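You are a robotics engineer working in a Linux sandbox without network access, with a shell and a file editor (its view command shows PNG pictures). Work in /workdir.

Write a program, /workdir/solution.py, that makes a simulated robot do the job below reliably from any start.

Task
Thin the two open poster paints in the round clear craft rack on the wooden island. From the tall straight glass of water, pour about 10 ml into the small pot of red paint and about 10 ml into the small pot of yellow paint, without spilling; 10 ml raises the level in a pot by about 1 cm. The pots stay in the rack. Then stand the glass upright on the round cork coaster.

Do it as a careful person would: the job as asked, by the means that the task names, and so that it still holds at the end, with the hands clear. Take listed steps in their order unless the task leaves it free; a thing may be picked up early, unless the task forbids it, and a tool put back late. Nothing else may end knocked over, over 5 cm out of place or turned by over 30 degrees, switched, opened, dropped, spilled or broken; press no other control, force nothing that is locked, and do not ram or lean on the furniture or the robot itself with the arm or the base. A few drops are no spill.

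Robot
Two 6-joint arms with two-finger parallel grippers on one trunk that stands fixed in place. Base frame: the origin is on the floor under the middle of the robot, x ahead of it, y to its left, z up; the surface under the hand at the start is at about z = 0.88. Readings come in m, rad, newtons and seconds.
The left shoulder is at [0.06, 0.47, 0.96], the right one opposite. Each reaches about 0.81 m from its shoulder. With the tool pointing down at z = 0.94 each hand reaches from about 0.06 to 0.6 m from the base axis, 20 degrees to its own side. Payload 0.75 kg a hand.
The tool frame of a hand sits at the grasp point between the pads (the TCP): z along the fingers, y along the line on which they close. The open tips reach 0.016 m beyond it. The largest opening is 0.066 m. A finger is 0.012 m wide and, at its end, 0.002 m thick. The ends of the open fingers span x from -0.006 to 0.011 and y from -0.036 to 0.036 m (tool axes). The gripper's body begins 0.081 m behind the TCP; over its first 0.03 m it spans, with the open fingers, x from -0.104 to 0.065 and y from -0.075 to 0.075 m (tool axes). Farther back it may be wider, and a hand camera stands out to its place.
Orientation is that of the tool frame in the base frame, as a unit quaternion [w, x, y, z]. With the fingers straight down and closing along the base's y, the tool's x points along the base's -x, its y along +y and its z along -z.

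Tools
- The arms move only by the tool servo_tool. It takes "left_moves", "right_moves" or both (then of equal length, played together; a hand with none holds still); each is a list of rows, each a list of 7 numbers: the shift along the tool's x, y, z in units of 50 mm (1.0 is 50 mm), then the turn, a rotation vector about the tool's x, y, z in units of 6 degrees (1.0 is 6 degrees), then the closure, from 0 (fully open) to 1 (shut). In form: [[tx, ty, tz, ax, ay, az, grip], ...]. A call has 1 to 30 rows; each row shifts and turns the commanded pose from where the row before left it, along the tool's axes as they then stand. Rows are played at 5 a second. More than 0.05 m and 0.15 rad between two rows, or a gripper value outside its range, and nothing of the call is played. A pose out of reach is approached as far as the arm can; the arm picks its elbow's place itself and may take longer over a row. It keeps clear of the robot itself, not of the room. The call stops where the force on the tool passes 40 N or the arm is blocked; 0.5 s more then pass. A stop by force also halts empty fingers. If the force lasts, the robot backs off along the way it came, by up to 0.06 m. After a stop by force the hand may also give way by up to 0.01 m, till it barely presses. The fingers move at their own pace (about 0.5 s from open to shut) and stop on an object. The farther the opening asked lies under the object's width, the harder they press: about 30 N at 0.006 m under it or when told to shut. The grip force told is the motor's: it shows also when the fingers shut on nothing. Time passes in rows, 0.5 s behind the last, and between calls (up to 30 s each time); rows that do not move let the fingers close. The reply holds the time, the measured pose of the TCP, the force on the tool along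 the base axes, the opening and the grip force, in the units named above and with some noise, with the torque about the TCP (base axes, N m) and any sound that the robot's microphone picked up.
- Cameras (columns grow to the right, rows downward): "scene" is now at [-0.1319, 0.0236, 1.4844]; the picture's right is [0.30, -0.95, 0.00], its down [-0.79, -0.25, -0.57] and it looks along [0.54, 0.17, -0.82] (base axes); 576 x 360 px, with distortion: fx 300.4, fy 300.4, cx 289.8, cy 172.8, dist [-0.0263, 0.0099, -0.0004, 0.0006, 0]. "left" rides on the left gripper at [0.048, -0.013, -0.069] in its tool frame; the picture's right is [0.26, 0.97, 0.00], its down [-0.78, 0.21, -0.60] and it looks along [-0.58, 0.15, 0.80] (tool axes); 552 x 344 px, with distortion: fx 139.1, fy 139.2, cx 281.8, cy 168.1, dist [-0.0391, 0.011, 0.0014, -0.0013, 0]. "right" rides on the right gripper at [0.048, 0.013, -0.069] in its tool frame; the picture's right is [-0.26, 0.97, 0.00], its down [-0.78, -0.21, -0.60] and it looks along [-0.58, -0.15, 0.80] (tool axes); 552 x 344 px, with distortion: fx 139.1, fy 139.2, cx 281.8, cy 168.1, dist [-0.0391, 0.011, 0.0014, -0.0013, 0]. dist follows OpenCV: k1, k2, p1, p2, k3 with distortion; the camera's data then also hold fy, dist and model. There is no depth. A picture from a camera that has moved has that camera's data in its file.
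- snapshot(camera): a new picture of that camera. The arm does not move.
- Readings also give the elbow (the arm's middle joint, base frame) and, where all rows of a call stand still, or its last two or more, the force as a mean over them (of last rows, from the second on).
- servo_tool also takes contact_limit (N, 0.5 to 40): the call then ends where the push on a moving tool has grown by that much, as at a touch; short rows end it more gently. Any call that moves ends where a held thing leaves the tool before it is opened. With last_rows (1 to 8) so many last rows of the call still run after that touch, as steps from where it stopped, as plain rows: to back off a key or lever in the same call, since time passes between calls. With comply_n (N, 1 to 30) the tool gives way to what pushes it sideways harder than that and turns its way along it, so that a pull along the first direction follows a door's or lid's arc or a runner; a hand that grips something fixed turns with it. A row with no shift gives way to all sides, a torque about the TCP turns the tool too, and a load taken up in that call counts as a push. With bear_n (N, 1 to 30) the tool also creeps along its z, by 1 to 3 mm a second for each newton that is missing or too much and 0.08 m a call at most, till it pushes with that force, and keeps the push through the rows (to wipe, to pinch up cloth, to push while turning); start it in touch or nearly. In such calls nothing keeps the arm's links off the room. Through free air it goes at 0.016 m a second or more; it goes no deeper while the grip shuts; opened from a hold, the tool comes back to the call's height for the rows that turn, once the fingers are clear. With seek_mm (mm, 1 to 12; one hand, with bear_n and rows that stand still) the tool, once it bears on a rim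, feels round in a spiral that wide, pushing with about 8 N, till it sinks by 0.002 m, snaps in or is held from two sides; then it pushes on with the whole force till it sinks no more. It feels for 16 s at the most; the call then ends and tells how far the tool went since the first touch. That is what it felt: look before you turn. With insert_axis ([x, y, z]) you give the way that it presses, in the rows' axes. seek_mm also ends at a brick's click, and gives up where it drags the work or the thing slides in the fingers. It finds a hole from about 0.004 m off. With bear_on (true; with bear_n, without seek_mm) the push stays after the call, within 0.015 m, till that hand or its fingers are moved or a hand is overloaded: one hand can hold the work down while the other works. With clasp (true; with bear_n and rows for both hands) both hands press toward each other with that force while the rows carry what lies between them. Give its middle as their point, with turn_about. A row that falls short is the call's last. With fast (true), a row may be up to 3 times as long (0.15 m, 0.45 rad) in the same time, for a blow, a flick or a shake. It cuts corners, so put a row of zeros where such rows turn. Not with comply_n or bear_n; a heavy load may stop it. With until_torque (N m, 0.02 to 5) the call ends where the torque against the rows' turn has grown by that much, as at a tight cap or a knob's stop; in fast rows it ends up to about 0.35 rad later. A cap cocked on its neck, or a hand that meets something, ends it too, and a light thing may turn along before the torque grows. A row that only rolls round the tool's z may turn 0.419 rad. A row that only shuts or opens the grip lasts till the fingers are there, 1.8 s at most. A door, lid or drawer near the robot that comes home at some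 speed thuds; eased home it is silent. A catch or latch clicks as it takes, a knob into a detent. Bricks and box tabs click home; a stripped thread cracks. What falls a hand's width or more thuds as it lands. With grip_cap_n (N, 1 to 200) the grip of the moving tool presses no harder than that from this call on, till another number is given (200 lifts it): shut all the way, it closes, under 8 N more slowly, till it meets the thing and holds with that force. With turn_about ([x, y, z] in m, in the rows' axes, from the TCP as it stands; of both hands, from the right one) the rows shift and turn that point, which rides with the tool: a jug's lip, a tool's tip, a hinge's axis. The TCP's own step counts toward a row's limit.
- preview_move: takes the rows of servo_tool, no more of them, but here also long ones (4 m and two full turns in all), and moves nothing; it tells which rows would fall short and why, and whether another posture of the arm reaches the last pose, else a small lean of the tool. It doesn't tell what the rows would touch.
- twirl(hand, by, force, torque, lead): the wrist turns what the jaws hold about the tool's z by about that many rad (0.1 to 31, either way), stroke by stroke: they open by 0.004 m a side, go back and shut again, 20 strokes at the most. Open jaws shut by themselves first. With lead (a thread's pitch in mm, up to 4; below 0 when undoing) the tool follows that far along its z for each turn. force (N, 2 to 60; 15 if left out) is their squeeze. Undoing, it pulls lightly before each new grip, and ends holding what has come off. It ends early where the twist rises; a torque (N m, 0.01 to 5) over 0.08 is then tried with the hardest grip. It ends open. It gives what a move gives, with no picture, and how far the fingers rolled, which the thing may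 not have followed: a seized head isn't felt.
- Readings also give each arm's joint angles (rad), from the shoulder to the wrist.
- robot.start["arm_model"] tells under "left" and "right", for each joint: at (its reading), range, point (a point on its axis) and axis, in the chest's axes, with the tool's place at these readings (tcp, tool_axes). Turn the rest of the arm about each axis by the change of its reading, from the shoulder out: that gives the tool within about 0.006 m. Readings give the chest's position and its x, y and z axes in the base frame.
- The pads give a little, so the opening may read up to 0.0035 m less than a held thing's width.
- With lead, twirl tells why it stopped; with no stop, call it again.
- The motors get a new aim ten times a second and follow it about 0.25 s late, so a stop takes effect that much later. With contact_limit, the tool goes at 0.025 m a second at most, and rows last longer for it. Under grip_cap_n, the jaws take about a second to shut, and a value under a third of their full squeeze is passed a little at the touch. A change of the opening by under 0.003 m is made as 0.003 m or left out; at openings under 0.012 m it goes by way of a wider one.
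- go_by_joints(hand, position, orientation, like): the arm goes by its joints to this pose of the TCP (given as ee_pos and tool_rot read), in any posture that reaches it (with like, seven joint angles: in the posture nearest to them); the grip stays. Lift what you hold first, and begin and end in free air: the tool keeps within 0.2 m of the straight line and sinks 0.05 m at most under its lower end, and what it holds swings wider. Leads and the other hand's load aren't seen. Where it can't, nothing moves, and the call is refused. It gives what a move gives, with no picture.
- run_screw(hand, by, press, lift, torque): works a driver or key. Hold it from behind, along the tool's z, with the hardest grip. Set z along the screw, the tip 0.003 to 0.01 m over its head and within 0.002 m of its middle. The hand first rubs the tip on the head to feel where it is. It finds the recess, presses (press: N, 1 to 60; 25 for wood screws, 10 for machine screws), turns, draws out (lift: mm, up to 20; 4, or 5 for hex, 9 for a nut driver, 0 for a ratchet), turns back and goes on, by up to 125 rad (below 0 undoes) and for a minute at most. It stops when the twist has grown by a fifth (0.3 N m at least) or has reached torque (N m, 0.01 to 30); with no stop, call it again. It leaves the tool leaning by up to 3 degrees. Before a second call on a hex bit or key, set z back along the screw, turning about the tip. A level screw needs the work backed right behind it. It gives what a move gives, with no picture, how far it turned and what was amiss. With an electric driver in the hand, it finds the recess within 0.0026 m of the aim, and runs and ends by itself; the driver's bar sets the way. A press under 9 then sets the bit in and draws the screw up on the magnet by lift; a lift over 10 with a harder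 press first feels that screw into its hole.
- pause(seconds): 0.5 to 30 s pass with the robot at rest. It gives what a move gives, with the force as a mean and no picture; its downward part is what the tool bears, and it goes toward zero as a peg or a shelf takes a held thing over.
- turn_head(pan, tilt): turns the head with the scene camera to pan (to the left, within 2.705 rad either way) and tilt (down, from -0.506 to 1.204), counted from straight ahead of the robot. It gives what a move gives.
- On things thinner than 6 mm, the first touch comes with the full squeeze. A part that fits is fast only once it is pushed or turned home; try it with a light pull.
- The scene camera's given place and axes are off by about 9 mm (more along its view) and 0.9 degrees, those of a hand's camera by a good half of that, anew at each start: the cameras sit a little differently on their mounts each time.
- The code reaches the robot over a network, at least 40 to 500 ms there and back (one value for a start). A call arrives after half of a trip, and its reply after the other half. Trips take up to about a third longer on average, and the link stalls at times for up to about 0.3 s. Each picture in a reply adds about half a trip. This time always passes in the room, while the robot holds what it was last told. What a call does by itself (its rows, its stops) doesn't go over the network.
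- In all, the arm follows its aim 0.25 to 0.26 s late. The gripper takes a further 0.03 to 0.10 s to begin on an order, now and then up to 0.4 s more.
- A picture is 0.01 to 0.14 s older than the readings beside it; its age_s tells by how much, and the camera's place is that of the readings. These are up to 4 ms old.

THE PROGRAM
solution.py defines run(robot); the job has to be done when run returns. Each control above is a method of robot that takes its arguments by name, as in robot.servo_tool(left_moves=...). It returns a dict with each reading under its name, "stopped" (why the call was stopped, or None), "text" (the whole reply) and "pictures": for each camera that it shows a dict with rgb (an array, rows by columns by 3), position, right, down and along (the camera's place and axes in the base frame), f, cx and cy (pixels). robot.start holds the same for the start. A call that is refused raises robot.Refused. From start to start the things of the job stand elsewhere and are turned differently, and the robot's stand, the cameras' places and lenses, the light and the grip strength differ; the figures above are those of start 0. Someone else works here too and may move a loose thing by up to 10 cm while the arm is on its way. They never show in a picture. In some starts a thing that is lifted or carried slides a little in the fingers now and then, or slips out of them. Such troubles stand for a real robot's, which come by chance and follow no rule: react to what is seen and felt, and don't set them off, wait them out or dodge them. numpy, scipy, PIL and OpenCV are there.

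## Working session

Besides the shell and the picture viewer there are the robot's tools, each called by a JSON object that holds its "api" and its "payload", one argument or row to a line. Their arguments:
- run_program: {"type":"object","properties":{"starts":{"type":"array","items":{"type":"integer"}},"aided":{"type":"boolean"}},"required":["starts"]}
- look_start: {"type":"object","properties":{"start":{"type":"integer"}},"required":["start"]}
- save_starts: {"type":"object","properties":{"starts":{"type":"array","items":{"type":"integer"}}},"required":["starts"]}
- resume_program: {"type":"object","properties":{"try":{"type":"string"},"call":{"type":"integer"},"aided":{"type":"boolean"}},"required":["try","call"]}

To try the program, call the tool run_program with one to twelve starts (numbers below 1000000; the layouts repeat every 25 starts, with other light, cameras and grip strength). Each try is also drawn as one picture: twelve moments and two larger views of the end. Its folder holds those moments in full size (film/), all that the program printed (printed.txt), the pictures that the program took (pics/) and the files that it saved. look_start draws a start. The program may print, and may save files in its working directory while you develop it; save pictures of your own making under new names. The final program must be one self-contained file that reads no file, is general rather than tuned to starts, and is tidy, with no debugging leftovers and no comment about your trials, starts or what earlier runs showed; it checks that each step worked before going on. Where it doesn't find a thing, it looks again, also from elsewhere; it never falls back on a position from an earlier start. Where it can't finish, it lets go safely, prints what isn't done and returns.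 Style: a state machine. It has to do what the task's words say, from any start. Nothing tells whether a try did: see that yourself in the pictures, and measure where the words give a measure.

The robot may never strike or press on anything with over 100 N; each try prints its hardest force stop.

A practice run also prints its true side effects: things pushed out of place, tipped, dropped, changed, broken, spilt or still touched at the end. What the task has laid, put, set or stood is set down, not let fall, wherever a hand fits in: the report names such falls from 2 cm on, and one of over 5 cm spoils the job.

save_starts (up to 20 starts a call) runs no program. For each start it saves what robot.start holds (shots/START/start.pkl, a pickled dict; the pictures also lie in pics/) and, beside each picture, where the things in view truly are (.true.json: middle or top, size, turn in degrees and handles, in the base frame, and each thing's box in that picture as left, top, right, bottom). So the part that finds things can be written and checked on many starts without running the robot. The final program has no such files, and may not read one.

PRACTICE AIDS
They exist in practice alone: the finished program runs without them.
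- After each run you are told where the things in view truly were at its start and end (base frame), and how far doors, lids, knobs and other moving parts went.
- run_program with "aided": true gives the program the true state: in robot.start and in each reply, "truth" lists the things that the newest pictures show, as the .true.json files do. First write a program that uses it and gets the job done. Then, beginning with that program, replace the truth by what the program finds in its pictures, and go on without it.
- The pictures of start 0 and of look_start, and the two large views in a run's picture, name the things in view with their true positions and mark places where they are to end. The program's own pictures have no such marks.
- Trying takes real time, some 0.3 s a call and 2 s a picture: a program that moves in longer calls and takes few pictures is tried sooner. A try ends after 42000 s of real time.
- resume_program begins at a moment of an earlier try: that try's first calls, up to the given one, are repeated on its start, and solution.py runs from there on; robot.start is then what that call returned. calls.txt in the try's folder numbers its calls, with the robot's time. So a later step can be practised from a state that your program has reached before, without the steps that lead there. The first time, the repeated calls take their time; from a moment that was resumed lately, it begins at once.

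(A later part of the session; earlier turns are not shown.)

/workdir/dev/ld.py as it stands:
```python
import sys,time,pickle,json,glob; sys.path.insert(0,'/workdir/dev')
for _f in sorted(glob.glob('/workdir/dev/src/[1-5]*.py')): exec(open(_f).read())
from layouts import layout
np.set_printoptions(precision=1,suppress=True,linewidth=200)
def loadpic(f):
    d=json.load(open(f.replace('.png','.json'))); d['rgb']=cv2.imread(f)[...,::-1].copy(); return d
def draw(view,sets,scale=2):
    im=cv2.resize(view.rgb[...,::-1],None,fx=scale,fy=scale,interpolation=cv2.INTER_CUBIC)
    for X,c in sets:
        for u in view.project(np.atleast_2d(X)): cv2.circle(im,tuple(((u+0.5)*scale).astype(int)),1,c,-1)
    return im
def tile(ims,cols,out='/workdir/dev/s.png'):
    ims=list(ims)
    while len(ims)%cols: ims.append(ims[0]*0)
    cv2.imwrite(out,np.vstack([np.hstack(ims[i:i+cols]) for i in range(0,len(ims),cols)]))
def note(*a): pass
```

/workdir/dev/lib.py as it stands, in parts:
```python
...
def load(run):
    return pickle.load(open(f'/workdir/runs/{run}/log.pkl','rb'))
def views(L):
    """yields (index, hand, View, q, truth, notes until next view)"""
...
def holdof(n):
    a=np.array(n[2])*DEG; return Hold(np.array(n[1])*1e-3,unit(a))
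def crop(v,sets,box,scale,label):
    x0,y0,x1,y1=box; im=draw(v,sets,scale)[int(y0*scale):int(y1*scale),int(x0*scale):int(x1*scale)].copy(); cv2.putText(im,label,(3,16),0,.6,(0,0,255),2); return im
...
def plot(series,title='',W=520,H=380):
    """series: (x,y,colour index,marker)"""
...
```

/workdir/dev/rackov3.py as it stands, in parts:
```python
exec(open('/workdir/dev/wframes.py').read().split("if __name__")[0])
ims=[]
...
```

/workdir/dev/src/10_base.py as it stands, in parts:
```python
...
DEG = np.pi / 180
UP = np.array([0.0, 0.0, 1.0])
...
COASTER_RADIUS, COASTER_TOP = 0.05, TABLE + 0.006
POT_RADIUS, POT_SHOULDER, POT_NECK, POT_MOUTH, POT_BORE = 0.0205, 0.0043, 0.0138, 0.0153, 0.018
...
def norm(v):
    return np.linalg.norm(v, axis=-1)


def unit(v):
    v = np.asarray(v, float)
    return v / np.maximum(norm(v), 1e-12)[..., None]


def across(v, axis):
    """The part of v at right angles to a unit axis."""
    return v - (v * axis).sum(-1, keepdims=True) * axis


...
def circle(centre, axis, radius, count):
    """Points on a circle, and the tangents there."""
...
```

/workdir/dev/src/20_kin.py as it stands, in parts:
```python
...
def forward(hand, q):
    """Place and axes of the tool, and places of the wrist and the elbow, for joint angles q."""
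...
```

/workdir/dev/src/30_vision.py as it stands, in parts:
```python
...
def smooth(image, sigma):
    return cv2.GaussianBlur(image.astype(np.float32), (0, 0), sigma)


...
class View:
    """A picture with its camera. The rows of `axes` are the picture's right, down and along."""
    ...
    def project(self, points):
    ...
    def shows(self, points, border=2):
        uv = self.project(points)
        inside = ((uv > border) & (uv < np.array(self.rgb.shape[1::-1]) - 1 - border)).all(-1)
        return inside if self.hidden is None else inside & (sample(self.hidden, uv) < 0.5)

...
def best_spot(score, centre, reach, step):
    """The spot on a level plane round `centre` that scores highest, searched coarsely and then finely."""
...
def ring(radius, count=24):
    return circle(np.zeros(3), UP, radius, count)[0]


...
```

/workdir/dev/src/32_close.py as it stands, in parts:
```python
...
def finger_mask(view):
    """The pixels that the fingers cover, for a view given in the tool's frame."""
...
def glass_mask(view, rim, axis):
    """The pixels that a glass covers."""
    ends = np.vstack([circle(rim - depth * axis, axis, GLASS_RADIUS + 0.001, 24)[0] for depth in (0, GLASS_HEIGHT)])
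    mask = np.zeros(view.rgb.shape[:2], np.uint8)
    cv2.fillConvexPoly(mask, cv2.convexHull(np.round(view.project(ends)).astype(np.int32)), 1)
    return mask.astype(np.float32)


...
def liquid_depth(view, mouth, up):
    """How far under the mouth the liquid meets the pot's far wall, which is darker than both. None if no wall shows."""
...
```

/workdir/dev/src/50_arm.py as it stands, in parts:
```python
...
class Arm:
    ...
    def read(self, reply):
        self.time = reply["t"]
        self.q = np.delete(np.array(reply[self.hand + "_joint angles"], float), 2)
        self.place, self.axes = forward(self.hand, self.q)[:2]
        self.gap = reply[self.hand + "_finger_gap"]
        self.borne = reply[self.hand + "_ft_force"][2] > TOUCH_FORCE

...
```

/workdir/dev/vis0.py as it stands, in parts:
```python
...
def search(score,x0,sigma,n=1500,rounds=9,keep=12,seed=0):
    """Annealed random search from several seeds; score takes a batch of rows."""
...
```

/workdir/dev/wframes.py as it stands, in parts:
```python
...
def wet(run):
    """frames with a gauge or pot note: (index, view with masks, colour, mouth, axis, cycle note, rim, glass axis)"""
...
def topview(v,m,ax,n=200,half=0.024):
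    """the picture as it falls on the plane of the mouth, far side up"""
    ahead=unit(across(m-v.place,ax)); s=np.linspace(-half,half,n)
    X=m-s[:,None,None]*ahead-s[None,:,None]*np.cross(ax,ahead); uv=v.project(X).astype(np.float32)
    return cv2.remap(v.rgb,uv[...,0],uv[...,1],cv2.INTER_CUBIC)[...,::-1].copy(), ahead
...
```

View /workdir/dev/s.png

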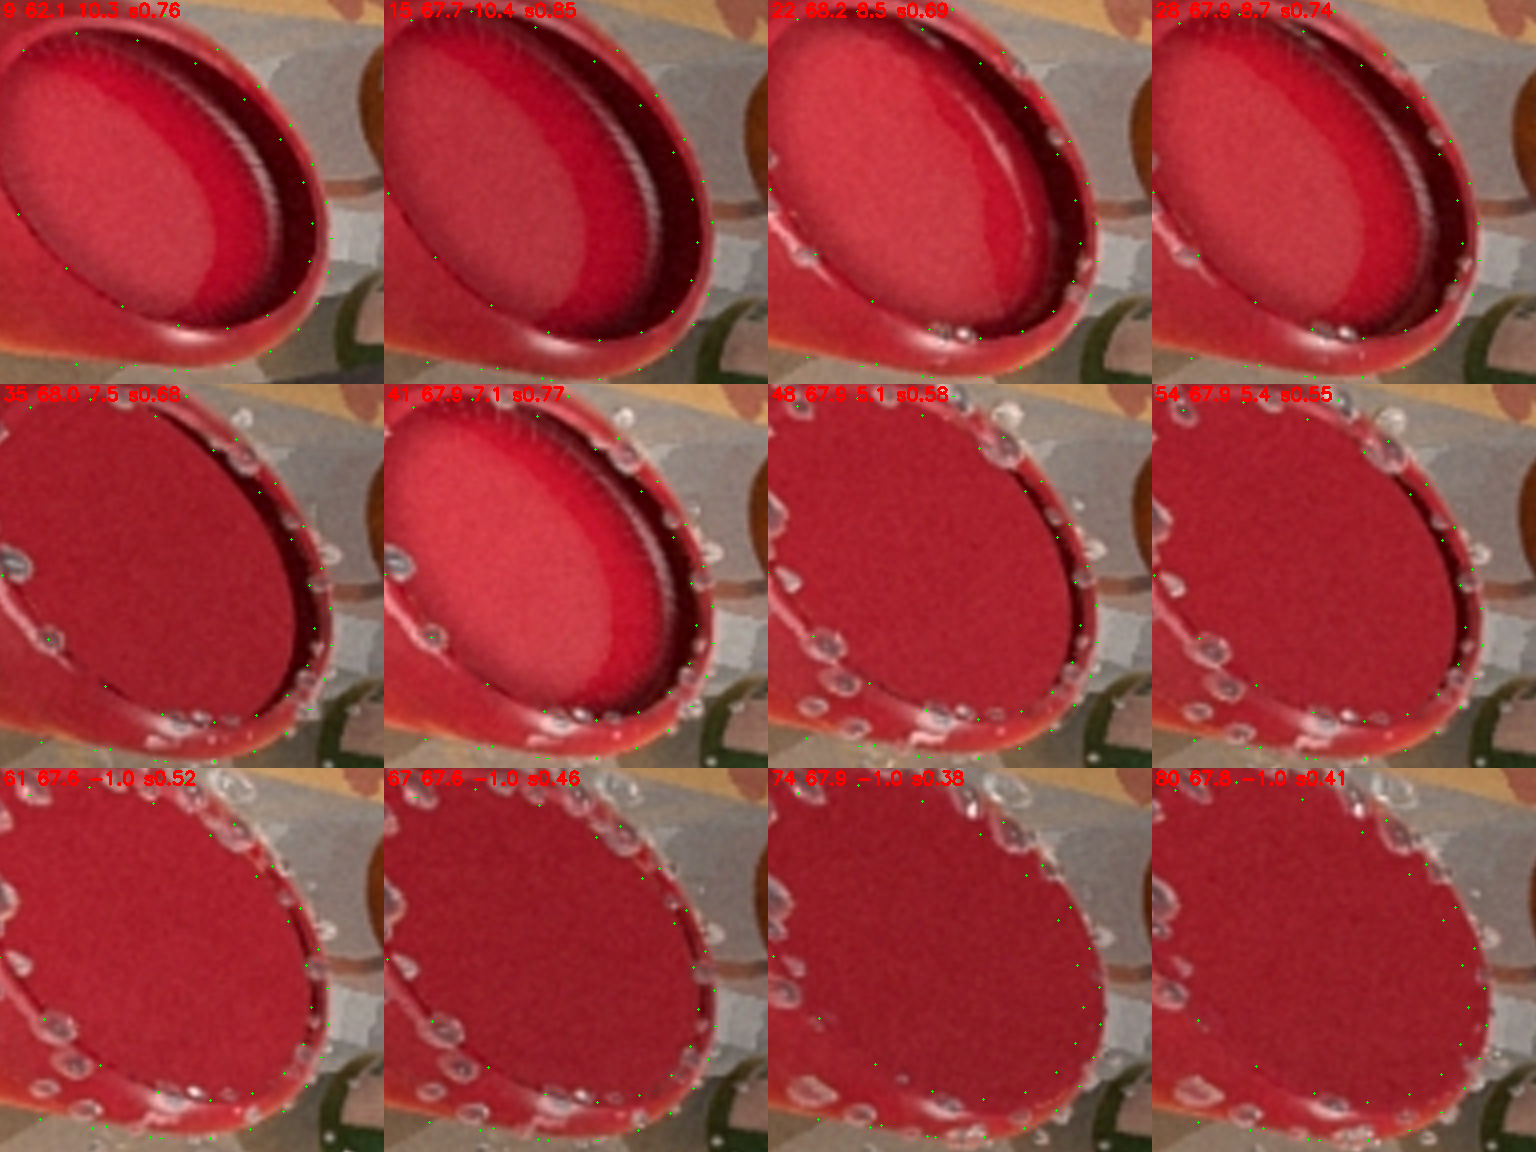

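```bash
cd /workdir; grep -n -B6 -A6 "fell behind" runs/019_start24/say.txt | cut -c1-200 | head -40; echo; grep -E "coaster|placed|lower" runs/019_start1/say.txt | cut -c1-150 | tail -20; echo; grep -B8 "no longer over" runs/019_start2/say.txt | cut -c1-170 | head -24
```

```text
323- 241.3 1866 #607 hold [ 36.435  -0.472 -12.011] [ 56.061   0.346 -11.825] 0.559
324- 241.3 1866 #608 STATE choose
325- 241.3 1866 #609 STATE aim
326- 241.3 1866 #610 way 12.0 -75.0 0.033 -1.0 1.813
327- 241.3 1867 #611 route left [ 1.152  0.415  1.459 -1.672  0.639 -1.381] [array([ 0.686,  0.117,  1.561, -1.746, -0.386, -1.202]), array([ 0.341, -0.007,  1.775, -1.685, -1.155, -0.982]), array([-0
328- 245.8 1876 #613 play left 17 [ 0.871  0.23   1.524 -1.908  0.021 -1.091] [ 188.93   152.242  -31.631 -157.086  410.765  115.902] 0.059 None
329: 245.8 1876 #614 TROUBLE the left arm fell behind its aim
330- 245.8 1876 #615 STATE recover
331- 245.8 1878 #618 hold [ 36.34    0.013 -11.52 ] [ 55.99   -0.098 -12.164] 0.549
332- 245.8 1878 #619 STATE choose
333- 245.8 1878 #620 STATE aim
334- 245.8 1879 #621 way 12.0 -75.0 0.033 -1.0 1.743
335- 245.8 1880 #622 route left [ 0.871  0.23   1.524 -1.908  0.021 -1.091] [array([ 0.588,  0.117,  1.535, -1.901, -0.631, -0.925]), array([ 0.098, -0.055,  1.788, -1.947, -1.289, -0.846]), array([-0
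336- 250.3 1887 #624 play left 12 [ 0.874  0.281  1.487 -0.843  0.065 -2.086] [  289.954   201.894   -42.728  1054.685   700.285 -1155.427] 0.059 None
337: 250.3 1887 #625 TROUBLE the left arm fell behind its aim
338- 250.3 1887 #626 STATE recover
339- 250.3 1889 #629 hold [ 36.365  -0.367 -11.644] [ 55.99   -0.418 -12.157] 0.553
340- 250.3 1889 #630 STATE choose
341- 250.3 1889 #631 STATE aim
342- 250.3 1890 #632 way 12.0 -75.0 0.033 -1.0 1.601
343- 250.3 1891 #633 route left [ 0.874  0.281  1.487 -0.843  0.065 -2.086] [array([ 0.674,  0.182,  1.442, -1.032, -0.335, -1.88 ]), array([ 0.177, -0.023,  1.719, -1.571, -1.129, -1.033]), array([-0

 289.4 3470 #760 lower [ 0.38  -2.208 -7.336] True
 313.2 3729 #782 coaster from head [ 0.634 -0.218  0.886] 0.498
 466.9 6207 #1144 lower [-0.093 -0.089 11.167] False
 468.1 6223 #1147 lower [-1.228 -0.447  6.015] False
 469.4 6241 #1150 lower [-0.79 -0.38  0.1 ] False
 470.6 6260 #1153 lower [-0.578 -0.215 -6.35 ] False
 471.8 6278 #1156 lower [ -0.102  -0.196 -10.64 ] False
 473.1 6295 #1159 lower [  0.214   1.101 -11.015] True
 563.7 7980 #1407 STATE set_on_coaster
 576.1 8182 #1418 coaster [ 632.541 -222.394  902.805] 0.701
 582.4 8280 #1426 coaster [ 631.291 -226.144  902.805] 0.662
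 586.1 8337 #1434 coaster [ 630.041 -226.144  902.805] 0.606
 595.0 8480 #1450 lower [-2.228  0.26  13.706] False
 596.3 8501 #1453 lower [-1.26  -0.449  7.626] False
 597.5 8521 #1456 lower [-1.112 -0.432  2.329] False
 598.8 8541 #1459 lower [-0.995 -1.672 -5.069] False
 600.0 8561 #1462 lower [ -0.552  -1.784 -11.965] False
 601.2 8582 #1465 lower [ -0.786  -1.435 -12.278] False
 602.6 8605 #1468 lower [ -0.757  -1.537 -11.622] True
 608.7 8705 #1476 placed [8.75 5.   0.  ] 0.615

 275.7 2488 #756 play right 3 [0.819 0.73  1.157 1.644 0.958 2.449] [  0.842  31.83    6.824 -11.046  -3.695  -7.625] 0.06 None
 275.7 2488 #757 stopped 0.0 9.078
 275.7 2488 #758 STATE read_level
 275.7 2492 #761 hold [ 38.475  -1.166 -18.63 ] [ 56.392  -0.499 -10.122] 0.538
 275.7 2505 #764 gauge [426.136 109.149 957.096] [ 2.391 -4.389] 0.39
 275.7 2510 #767 gauge [426.078 108.603 957.576] [ 2.924 -4.395] 0.39
 275.7 2514 #770 gauge [426.16  109.482 956.549] [ 2.744 -4.719] 0.439
 275.7 2514 #771 level yellow [5.434 5.556 5.531] 9.078
 275.7 2514 #772 TROUBLE the lip is no longer over the yellow pot
```

```bash
cd /workdir; cat > /tmp/t.py <<'E'
exec(open('/workdir/dev/lib.py').read())
L=load('019_start1')
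V=views(L)
for t in V[-1][4]: print(t)
print(L[-1] if L[-1][0]=='note' else L[-1][0])
E
python /tmp/t.py | cut -c1-330; ls runs/019_start1
```

```text
{'name': 'tall glass', 'centre': [0.606, -0.232, 0.961], 'size': [0.064, 0.062, 0.15], 'yaw': 69.0, 'tilt': 0, 'foot_top_z': [0.886, 1.036]}
{'name': 'poster paint pot', 'centre': [0.33, 0.209, 0.92], 'size': [0.041, 0.041, 0.047], 'yaw': -91.0, 'tilt': 0, 'foot_top_z': [0.897, 0.944]}
{'name': 'poster paint pot', 'centre': [0.342, 0.072, 0.92], 'size': [0.041, 0.041, 0.047], 'yaw': -91.0, 'tilt': 0, 'foot_top_z': [0.897, 0.944]}
{'name': 'coaster', 'centre': [0.617, -0.213, 0.883], 'size': [0.1, 0.1, 0.006], 'yaw': -10.0, 'tilt': 0, 'foot_top_z': [0.88, 0.886]}
{'name': 'champagne flute', 'centre': [0.748, -0.077, 1.023], 'size': [0.074, 0.074, 0.286], 'yaw': -90.0, 'tilt': 0, 'foot_top_z': [0.88, 1.166]}
{'name': 'glue cap', 'centre': [0.416, 0.238, 1.029], 'size': [0.029, 0.029, 0.033], 'yaw': -91.0, 'tilt': 0, 'foot_top_z': [1.012, 1.045]}
{'name': 'art brush', 'centre': [0.414, 0.034, 0.966], 'size': [0.01, 0.01, 0.146], 'yaw': -95.0, 'tilt': 20, 'foot_top_z': [0.896, 1.037]}
{'name': 'paint pot lid', 'centre': [0.4, 0.41, 0.886], 'size': [0.039, 0.039, 0.013], 'yaw': -90.0, 'tilt': 0, 'foot_top_z': [0.88, 0.893]}
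{'name': 'champagne flute', 'centre': [0.849, -0.015, 1.023], 'size': [0.074, 0.074, 0.286], 'yaw': -90.0, 'tilt': 0, 'foot_top_z': [0.88, 1.166]}
{'name': 'green pencil', 'centre': [0.473, 0.085, 0.967], 'size': [0.007, 0.008, 0.156], 'yaw': -91.0, 'tilt': 29, 'foot_top_z': [0.897, 1.037]}
{'name': 'wooden craft stick', 'centre': [0.425, 0.075, 0.984], 'size': [0.018, 0.002, 0.175], 'yaw': -91.0, 'tilt': 8, 'foot_top_z': [0.896, 1.072]}
{'name': 'paint pot lid', 'centre': [0.4, 0.35, 0.886], 'size': [0.039, 0.039, 0.013], 'yaw': -90.0, 'tilt': 0, 'foot_top_z': [0.88, 0.893]}
{'name': 'glue cap', 'centre': [0.42, 0.17, 1.029], 'size': [0.022, 0.022, 0.028], 'yaw': -91.0, 'tilt': 0, 'foot_top_z': [1.015, 1.043]}
{'name': 'green pencil', 'centre': [0.459, 0.091, 0.97], 'size': [0.007, 0.008, 0.156], 'yaw': -91.0, 'tilt': 23, 'foot_top_z': [0.897, 1.043]}
{'name': 'wooden craft stick', 'centre': [0.414, 0.076, 0.983], 'size': [0.018, 0.002, 0.175], 'yaw': -91.0, 'tilt': 10, 'foot_top_z': [0.896, 1.071]}
{'name': 'craft glue bottle', 'centre': [0.416, 0.238, 0.954], 'size': [0.068, 0.041, 0.115], 'yaw': -91.0, 'tilt': 0, 'foot_top_z': [0.897, 1.012]}
('note', ['play', 'right', 23, array([-0. , -0.2,  1.2,  0. ,  1.9,  0. ]), array([-46.1,  -2.5,  42.7,  39. , -23.6, -15.2]), 0.066, None])
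calls.txt
film
film.png
log.pkl
pics
printed.txt
say.txt
solution.py
```

```bash
cd /workdir; sed -n '/#1407/,$p' runs/019_start1/say.txt | grep -v play | cut -c1-150 | head -30; cat > /tmp/t.py <<'E'
exec(open('/workdir/dev/lib.py').read())
L=load('019_start24')
print(L[611][2]['text'][:900])
import glob,re
for f in sorted(glob.glob('/workdir/runs/01[4-9]*/say.txt')):
    prev={}
    for l in open(f):
        m=re.search(r'play (\w+) (\d+) \[(.*?)\] \[(.*?)\] (\S+)',l)
        if m:
            q=np.array(m[3].split(),float); e=np.array(m[4].split(),float); h=m[1]
            if h in prev and prev[h][4]*(q[4]-e[4]*1e-3)<0: print(f[14:25],h,m[2],prev[h][3:],q[3:],np.abs(e).max(),m[5])
            prev[h]=q
E
python /tmp/t.py | cut -c1-900; cat dev/show.py
```

```text
 563.7 7980 #1407 STATE set_on_coaster
 563.7 7981 #1408 route right [0.922 0.204 1.56  1.204 0.798 2.714] [array([0.937, 0.167, 1.545, 1.234, 0.71 , 2.591]), array([0.581, 0.109, 1.296, 1.
 576.1 8182 #1417 hold [ 34.752   0.271 -17.944] [ 55.584  -0.269 -13.897] 0.525
 576.1 8182 #1418 coaster [ 632.541 -222.394  902.805] 0.701
 582.4 8280 #1425 hold [ 34.875   0.932 -17.97 ] [ 55.582   0.064 -13.909] 0.516
 582.4 8280 #1426 coaster [ 631.291 -226.144  902.805] 0.662
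 586.1 8337 #1433 hold [ 34.698   0.036 -18.414] [ 55.493  -0.598 -14.246] 0.511
 586.1 8337 #1434 coaster [ 630.041 -226.144  902.805] 0.606
 589.1 8387 #1441 hold [ 34.674   0.333 -18.189] [ 55.673  -0.251 -13.537] 0.514
 595.0 8480 #1450 lower [-2.228  0.26  13.706] False
 596.3 8501 #1453 lower [-1.26  -0.449  7.626] False
 597.5 8521 #1456 lower [-1.112 -0.432  2.329] False
 598.8 8541 #1459 lower [-0.995 -1.672 -5.069] False
 600.0 8561 #1462 lower [ -0.552  -1.784 -11.965] False
 601.2 8582 #1465 lower [ -0.786  -1.435 -12.278] False
 602.6 8605 #1468 lower [ -0.757  -1.537 -11.622] True
 608.7 8705 #1475 rim [ 606.885 -239.136 1040.216] [-3.163  2.047] 0.517 True
 608.7 8705 #1476 placed [8.75 5.   0.  ] 0.615
 608.7 8705 #1477 STATE finish
 611.4 8745 #1480 route right [0.094 0.171 1.696 1.669 0.756 1.299] [array([ 0.  , -0.2 ,  1.15,  0.  ,  1.9 ,  0.  ])]
t: 245.8
left_ee_pos: [0.461, -0.0002, 1.1487]
left_tool_rot: [0.306, 0.719, -0.267, 0.565]
left_ft_force: [11.5, -14.4, -8.2]
left_ft_torque: [-0.08, -0.15, 0.32]
left_finger_gap: 0.059
left_gripper_force: 32.7
left_joint angles: [0.871, 0.23, 0.0, 1.524, -1.908, 0.021, -1.091]
left_elbow: [0.1411, 0.3729, 1.239]
left hand out of reach, approached as far as the arm can: row 10 (row 10: the arm can't take that pose from this posture; short by 0.003 m and 0.017 rad)
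right_ee_pos: [0.3645, -0.4699, 1.2462]
right_tool_rot: [0.139, 0.002, 0.99, 0.001]
right_ft_force: [-0.6, -0.2, -0.6]
right_ft_torque: [0.05, -0.02, 0.03]
right_finger_gap: 0.066
right_gripper_force: 0.0
right_joint angles: [-0.002, -0.183, 0.0, 1.141, 0.003, 1.904, 0.003]
right_elbow: [0.0638, -0.4702, 1.2659]
left joints allow a turn about the tool's z of: [2.967, -5.411]
chest position: [0.0001, 0.0, 0.9602]
chest axes: [[
016_start0/ left 30 [-1.8  0.6 -1.3] [-1.9 -1.3 -1. ] 16.619 0.061
016_start0/ left 29 [-1.7 -0.7 -1. ] [-1.1  0.8 -1.8] 11.855 0.061
018_start17 left 16 [-1.4  0.5 -1.5] [-1.6 -0.3 -1.2] 34.541 0.06
018_start17 left 26 [-1.8 -1.1 -0.9] [-1.5  0.3 -1.4] 23.409 0.06
018_start24 left 15 [-1.7  0.6 -1.4] [-1.7 -0.3 -1.2] 40.479 0.059
018_start24 left 19 [-1.6 -0.7 -0.8] [-1.2  0.5 -0.7] 18.029 0.058
019_start1/ left 22 [-1.3  0.6 -1.6] [-1.7 -0.7 -1.5] 38.515 0.059
019_start1/ left 27 [-1.5 -0.5 -1.6] [-1.3  0.7 -1.7] 20.17 0.059
019_start2/ left 16 [-2.   0.4 -1. ] [-1.8 -0.5 -1. ] 27.895 0.059
019_start2/ left 17 [-2.2 -0.7 -0.6] [-2.6  0.3 -0.5] 6.739 0.059
019_start24 left 22 [-1.7  0.6 -1.4] [-1.8 -0.7 -1. ] 33.967 0.059
019_start24 left 27 [-1.6 -0.8 -1. ] [-1.1  0.7 -1.8] 18.389 0.058
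019_start24 left 17 [-1.7  0.6 -1.4] [-1.9  0.  -1.1] 410.765 0.059
019_start24 left 12 [-1.9  0.  -1.1] [-0.8  0.1 -2.1] 1155.427 0.059
exec(open('/workdir/dev/lib.py').read())
if __name__=='__main__':
    L=load(sys.argv[1]); cols,scale=int(sys.argv[2]),float(sys.argv[3]); box=eval(sys.argv[4]); want=[int(x) for x in sys.argv[5:]]; ims=[]
    for i,h,v,q,T,N in views(L):
        if i not in want: continue
        p,R=forward(h,q)[:2]; sets=[]
        for n in N:
            if n[0]=='hold': hd=holdof(n); sets=[(circle(p+R@hd.rim,R@hd.axis,RIM_RADIUS,24)[0],(0,255,0))]
            if n[0]=='pot': sets.append((circle(np.array(n[2])*1e-3,UP,POT_MOUTH,16)[0],(255,0,0)))
            if n[0]=='rim': sets.append((circle(np.array(n[1])*1e-3,unit(np.r_[np.array(n[2])*DEG,1]),RIM_RADIUS,24)[0],(0,255,0)))
            if n[0]=='coaster': sets.append((circle(np.array(n[1])*1e-3,UP,COASTER_RADIUS,24)[0],(255,0,255)))
        ims.append(crop(v,sets,box,scale,str(i)))
    tile(ims,cols)
```

```bash
cd /workdir; python dev/show.py 019_start1 2 1.4 "(0,0,552,344)" 1416 1424 1432 1474
```

```text
(no output)
```

View /workdir/dev/s.png

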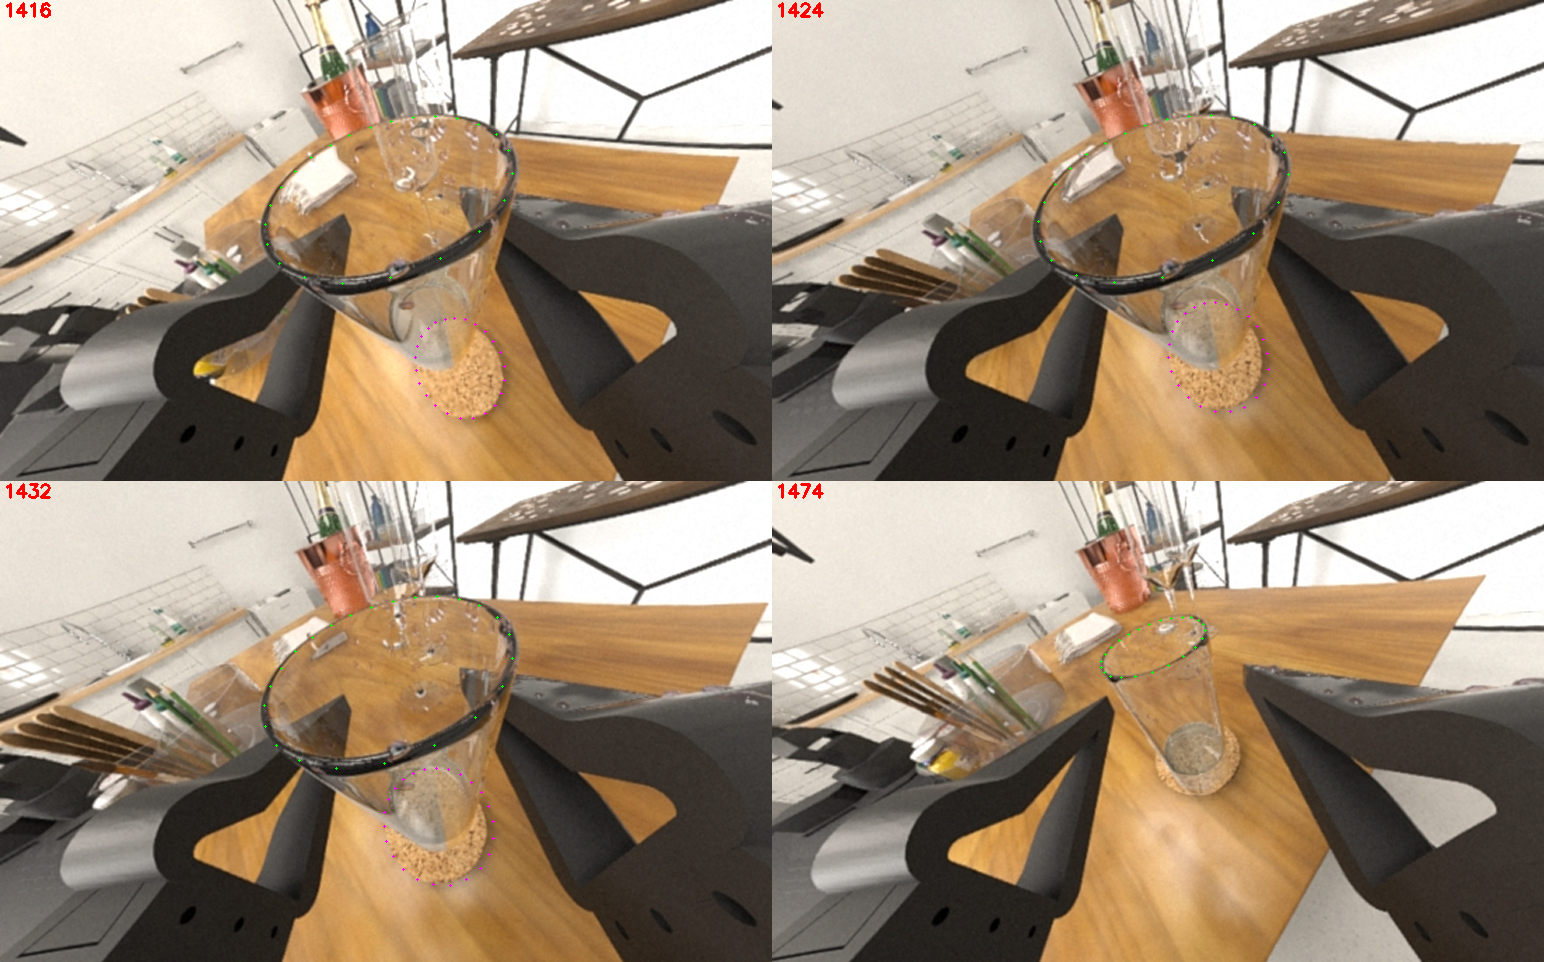

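```bash
cd /workdir; ls runs/019_start1/film; cat > /tmp/t.py <<'E'
exec(open('/workdir/dev/lib.py').read())
L=load('019_start1')
V=views(L); i,h,v,q,T,N=V[-1]
p,R=forward(h,q)[:2]; print('tool z',R[:,2], 'cam',v.place)
n=[x for x in N if x[0]=='rim'][0]; rim=np.array(n[1])*1e-3; ax=unit(np.r_[np.array(n[2])*DEG,1]); foot=rim-0.15*ax
pl=np.array([x for x in N if x[0]=='placed'][0][1])*1e-3
a=crop(v,[(circle(foot,ax,0.031,24)[0],(0,255,0)),(circle(foot+pl,UP,0.05,24)[0],(255,0,255))],(255,140,355,240),7,'')
import glob
f=cv2.imread(sorted(glob.glob('/workdir/runs/019_start1/film/*'))[-1]); print(f.shape)
f=cv2.resize(f,(int(f.shape[1]*700/f.shape[0]),700))
cv2.imwrite('/workdir/dev/s.png',np.hstack([a[:700],f]))
E
python /tmp/t.py
```

```text
00_0s.png
01_35s.png
02_59s.png
03_89s.png
04_114s.png
05_164s.png
06_204s.png
07_281s.png
08_330s.png
09_454s.png
10_536s.png
11_622s.png
tool z [ 0.6  0.8 -0.2] cam [ 0.6 -0.3  1.1]
(400, 640, 3)
```

View /workdir/dev/s.png

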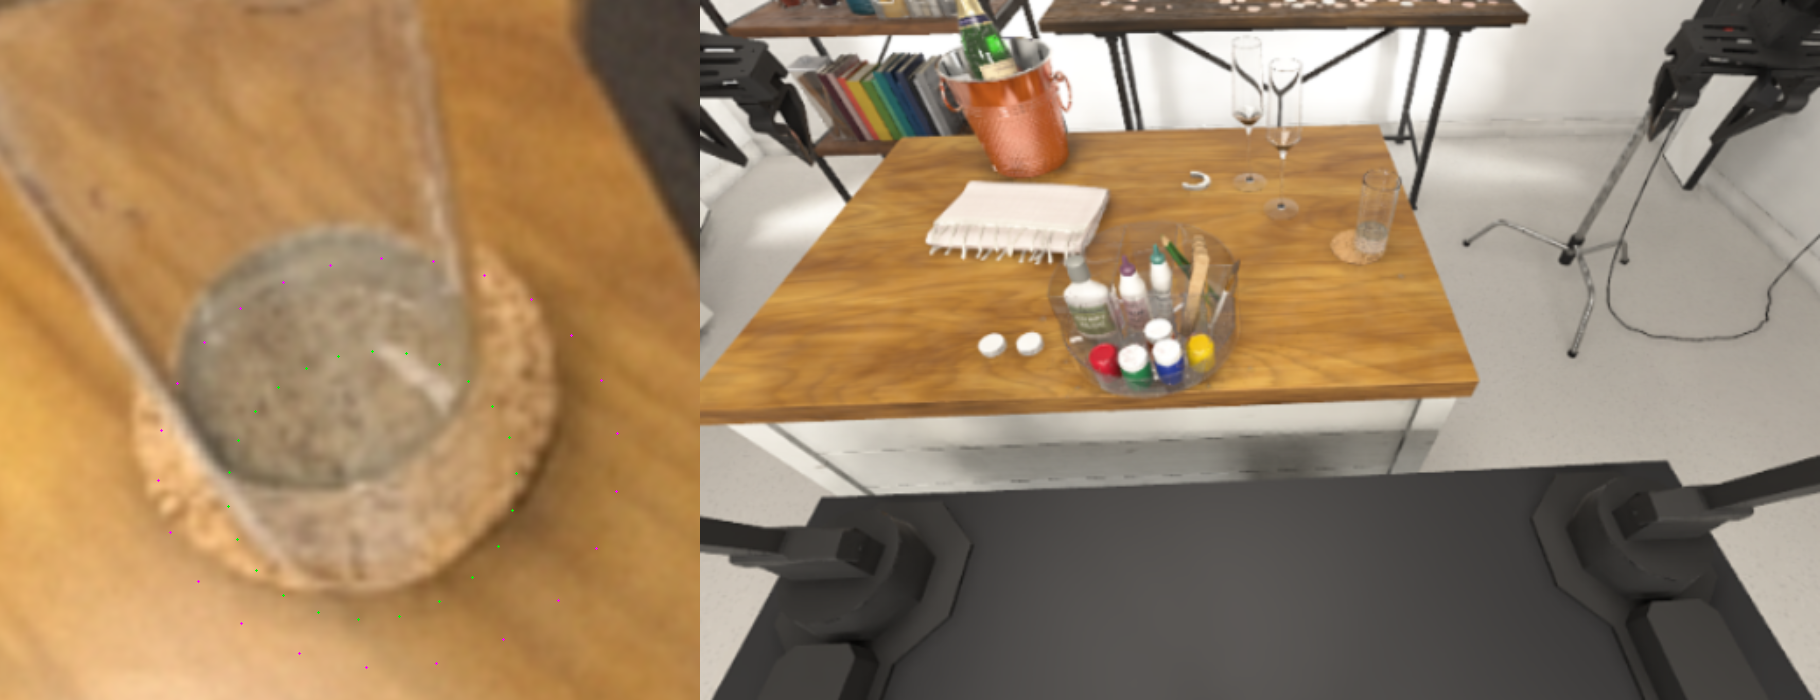

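```bash
cd /workdir; cat > dev/cotest.py <<'E'
exec(open('/workdir/dev/lib.py').read())
import glob,os
F=[]
if not os.path.exists('/workdir/dev/coframes.pkl') or 'new' in sys.argv:
  for r in sorted(glob.glob('/workdir/runs/01[4-9]*/log.pkl')+glob.glob('/workdir/runs/0[2-9]*/log.pkl')):
    run=r.split('/')[-2]; L=load(run); fm={}; hd=None
    for i,h,v,q,T,N in views(L):
        d={n[0]:n for n in N}
        if 'coaster' not in d and 'placed' not in d: continue
        p,R=forward(h,q)[:2]; v.hidden=finger_mask(View(v.picture,(v.place-p)@R,v.axes@R))
        if 'coaster' in d:
            if 'hold' not in d: continue
            hd=holdof(d['hold']); rim,ax=p+R@hd.rim,R@hd.axis; spot=np.array(d['coaster'][1])*1e-3
        else:
            rim=np.array(d['rim'][1])*1e-3; ax=unit(np.r_[np.array(d['rim'][2])*DEG,1]); spot=rim-0.15*ax+np.array(d['placed'][1])*1e-3
        F.append((run,i,v.picture,v.place,v.axes,np.maximum(v.hidden,glass_mask(v,rim,ax)).astype(np.uint8),spot,rim,ax,'placed' in d))
  pickle.dump(F,open('/workdir/dev/coframes.pkl','wb'))
F=pickle.load(open('/workdir/dev/coframes.pkl','rb')); print(len(F))
def refine(view,spot):
    colours=np.log(smooth(view.rgb,0.6)+20); edge=ring(1.0,96)
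    seen=view.shows(spot+0.042*edge)&view.shows(spot+0.058*edge); seen=seen.reshape(16,6).all(1)
    ray=unit(spot-view.place); ray/=ray[2]
    def score(spots):
        inner,outer=(view.read(colours,spots[:,None]+(COASTER_RADIUS+s)*edge) for s in (-0.0016,0.0016))
        step=(inner-outer).reshape(len(spots),16,6,3).mean(2)
        return (np.tanh(norm(step)/0.25)*seen).sum(1)/max(seen.sum(),1)
    best=[]
    for dz in np.arange(-0.02,0.021,0.005):
        s,sc=best_spot(score,spot+dz*ray,0.018,0.002); best.append((sc-0.03*(dz/0.015)**2,s))
    return max(best,key=lambda b:b[0])[::-1]
ims=[]
for run,i,pic,pl,axes,hid,spot,rim,ax,placed in F:
    v=View(pic,pl,axes,hid.astype(np.float32)); s,sc=refine(v,spot)
    u=v.project(spot).astype(int); x,y=np.clip(u,52,[500,292])
    im=crop(v,[(circle(spot,UP,0.05,24)[0],(255,0,255)),(circle(s,UP,0.05,24)[0],(0,255,0))],(x-52,y-52,x+52,y+52),2,'%s %.2f %d'%(run[1:3]+run[9:],sc,(s-spot)[2]*1e3)); ims.append(im)
tile(ims[-48:],8)
E
time python dev/cotest.py new
```

```text
33
real	0m6.230s
user	0m4.449s
sys	0m0.765s
```

View /workdir/dev/s.png

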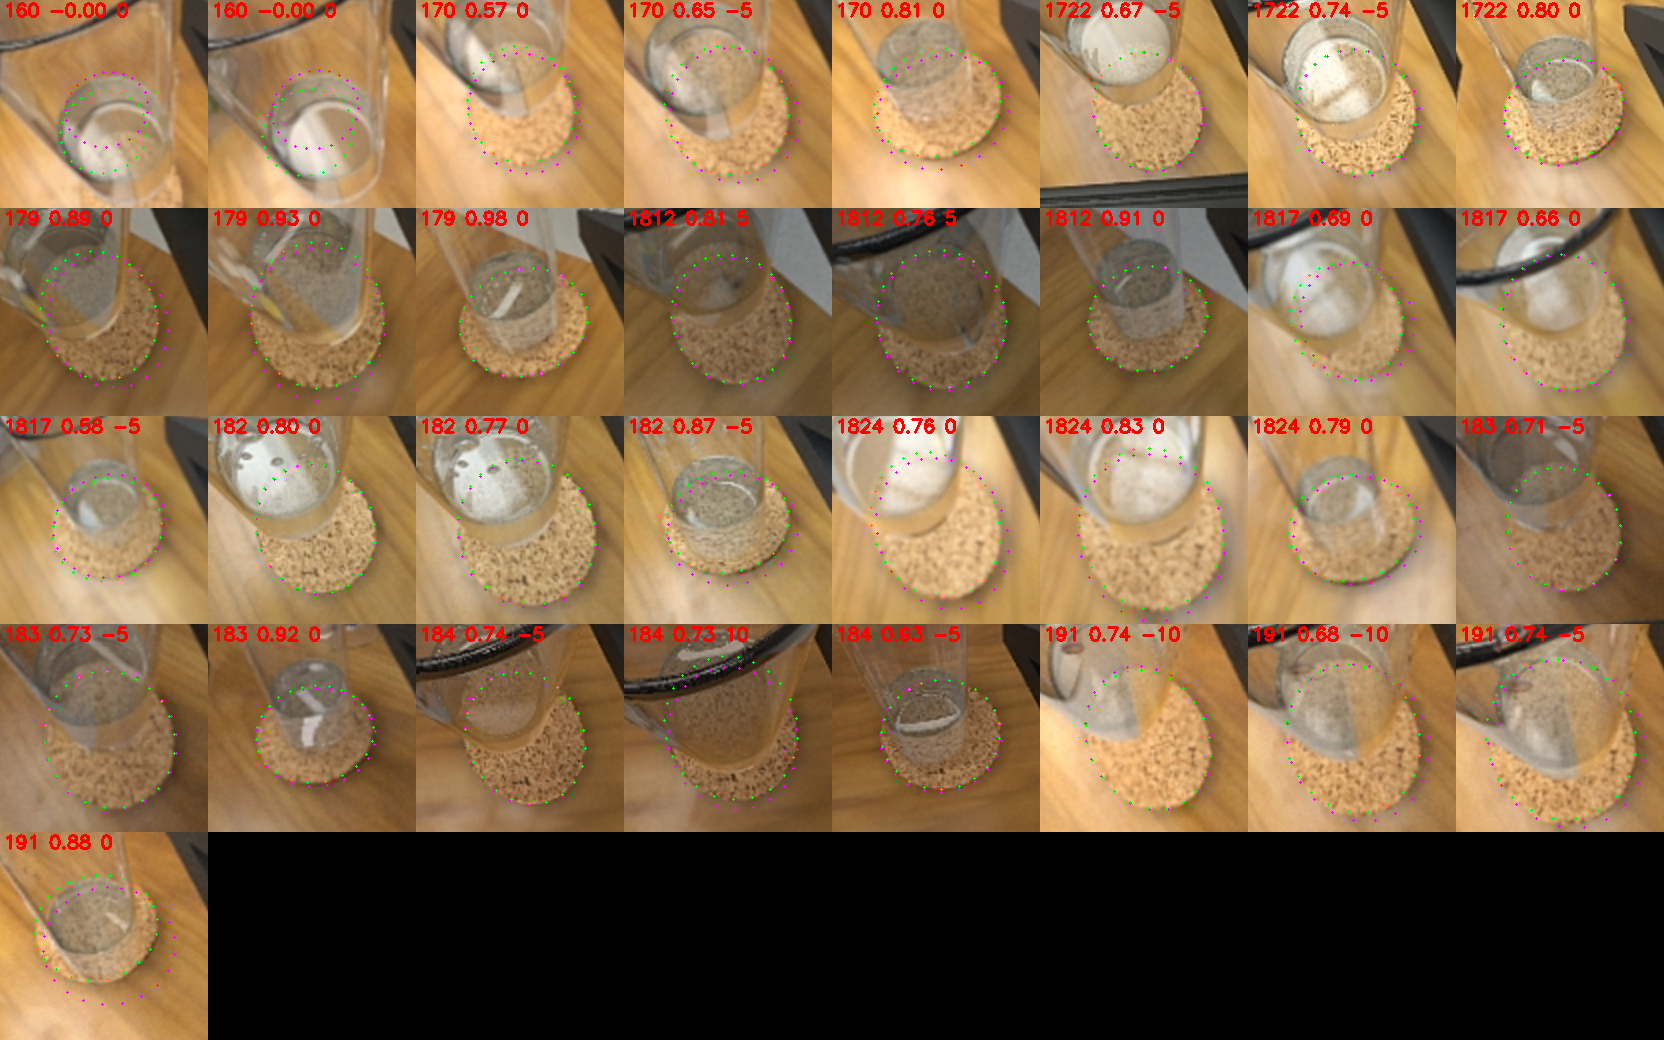

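```bash
cd /workdir; cat > dev/gtest.py <<'E'
exec(open('/workdir/dev/wframes.py').read().split("if __name__")[0])
import glob,os
def frames(runs):
    out=[]
    for run in runs:
        for f in wet(run):
            f['run']=run; out.append(f)
    return out
def strip(v,m,ax,n=100):
    """unrolled far wall: rows depth 0..16 mm, columns angle"""
    ahead=unit(across(m-v.place,ax)); a=np.linspace(-0.9,0.9,n)[:,None]; d=np.linspace(0,0.018,n)
    X=(m+POT_BORE*(np.cos(a)*ahead-np.sin(a)*np.cross(ax,ahead)))[None]-d[:,None,None]*ax; uv=v.project(X).astype(np.float32)
    im=cv2.remap(v.rgb,uv[...,0],uv[...,1],cv2.INTER_CUBIC)[...,::-1].copy(); im[~v.shows(X)]//=3; return im
def cell(f,d,n=130,label=None):
    im=topview(f['v'],f['m'],f['ax'],n)[0]; s=strip(f['v'],f['m'],f['ax'],n)
    if d is not None: y=int(d/0.018*n); cv2.line(s,(0,y),(14,y),(0,255,0),1); cv2.line(s,(n-14,y),(n,y),(0,255,0),1)
    cv2.putText(im,label or '%d %s'%(f['i'],'%.1f'%(d*1e3) if d is not None else '-'),(2,12),0,.45,(255,255,255),1); return np.vstack([im,s])
if __name__=='__main__':
    F=[f for f in frames(sys.argv[1].split(',')) if f['colour']==sys.argv[2] and f['kind']=='gauge']; print(len(F))
    F=[F[int(k)] for k in np.linspace(0,len(F)-1,min(len(F),int(sys.argv[3])))]
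    tile([cell(f,liquid_depth(f['v'],f['m'],f['ax'])) for f in F],12)
E
python dev/gtest.py 019_start1,019_start2,019_start7 yellow 48
```

```text
69
```

View /workdir/dev/s.png

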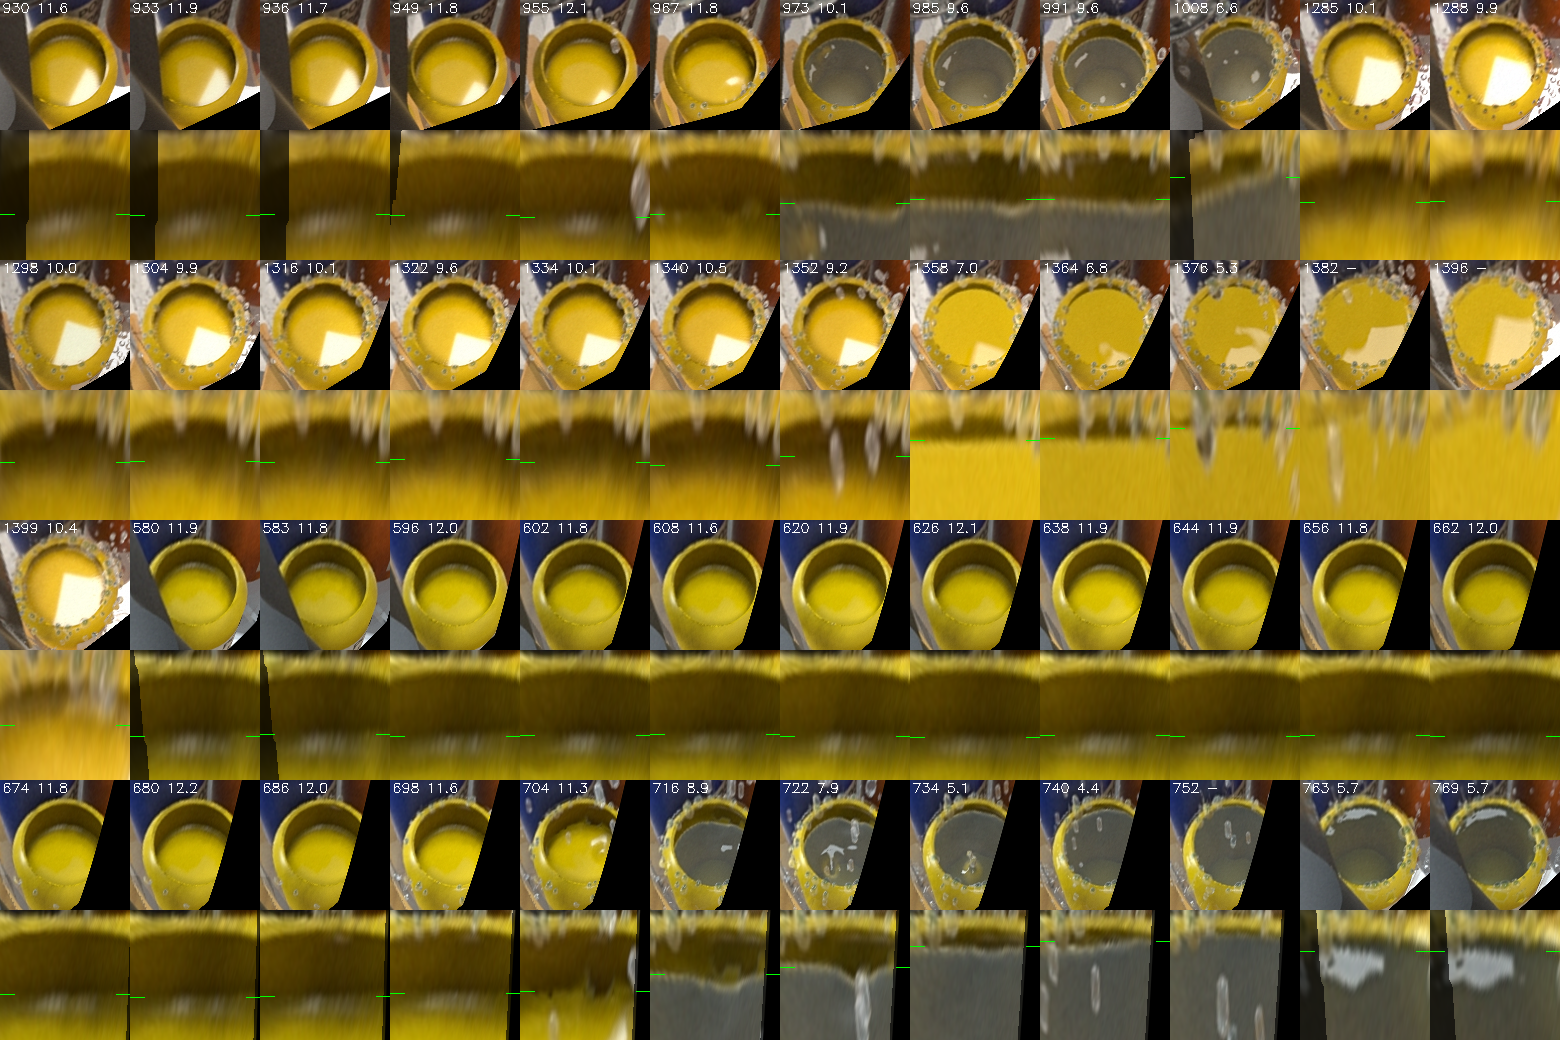

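```bash
cd /workdir; cat > /tmp/t.py <<'E'
exec(open('/workdir/dev/gtest.py').read().split("if __name__")[0])
def prof(f):
    v,m,ax=f['v'],f['m'],f['ax']; ahead=unit(across(m-v.place,ax)); a=np.linspace(-0.5,0.5,21)[:,None]; d=np.arange(0,0.02,0.00025)
    X=(m+POT_BORE*(np.cos(a)*ahead+np.sin(a)*np.cross(ax,ahead)))[:,None]-d[:,None]*ax
    return d*1e3,np.median(v.read(smooth(v.rgb,0.4),X[v.shows(X[:,30])]),0)
ims=[]
def P(run,ids):
    F={f['i']:f for f in wet(run)}; ids=[min(F,key=lambda k:abs(k-i)) for i in ids]
    ims.append(plot([(prof(F[i])[0],prof(F[i])[1][:,0],k,'-') for k,i in enumerate(ids)],run[1:3]+run[9:]+' '+' '.join(map(str,ids))))
P('019_start1',[930,949,967,985,1285,1316,1358,1399])
P('019_start2',[580,596,704,716,734,763])
P('021_start24',[15,22,28,35,41,48,61,74])
for run in ('019_start1','019_start7','019_start24'):
    F=[f for f in wet(run) if f['colour']=='red' and f['kind']=='gauge']; P(run,[F[int(k)]['i'] for k in np.linspace(0,len(F)-1,9)])
tile(ims,3)
E
python /tmp/t.py; cp dev/s.png dev/s2.png; python dev/gtest.py 019_start1,019_start2,019_start7,019_start24,020_start24 red 72
```

```text
198Traceback (most recent call last):
  File "/tmp/t.py", line 1, in <module>
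    exec(open('/workdir/dev/gtest.py').read().split("if __name__")[0])
    ~~~~^^^^^^^^^^^^^^^^^^^^^^^^^^^^^^^^^^^^^^^^^^^^^^^^^^^^^^^^^^^^^^
  File "<string>", line 1
    exec(open('/workdir/dev/wframes.py').read().split("
                                                      ^
SyntaxError: unterminated string literal (detected at line 1)
```

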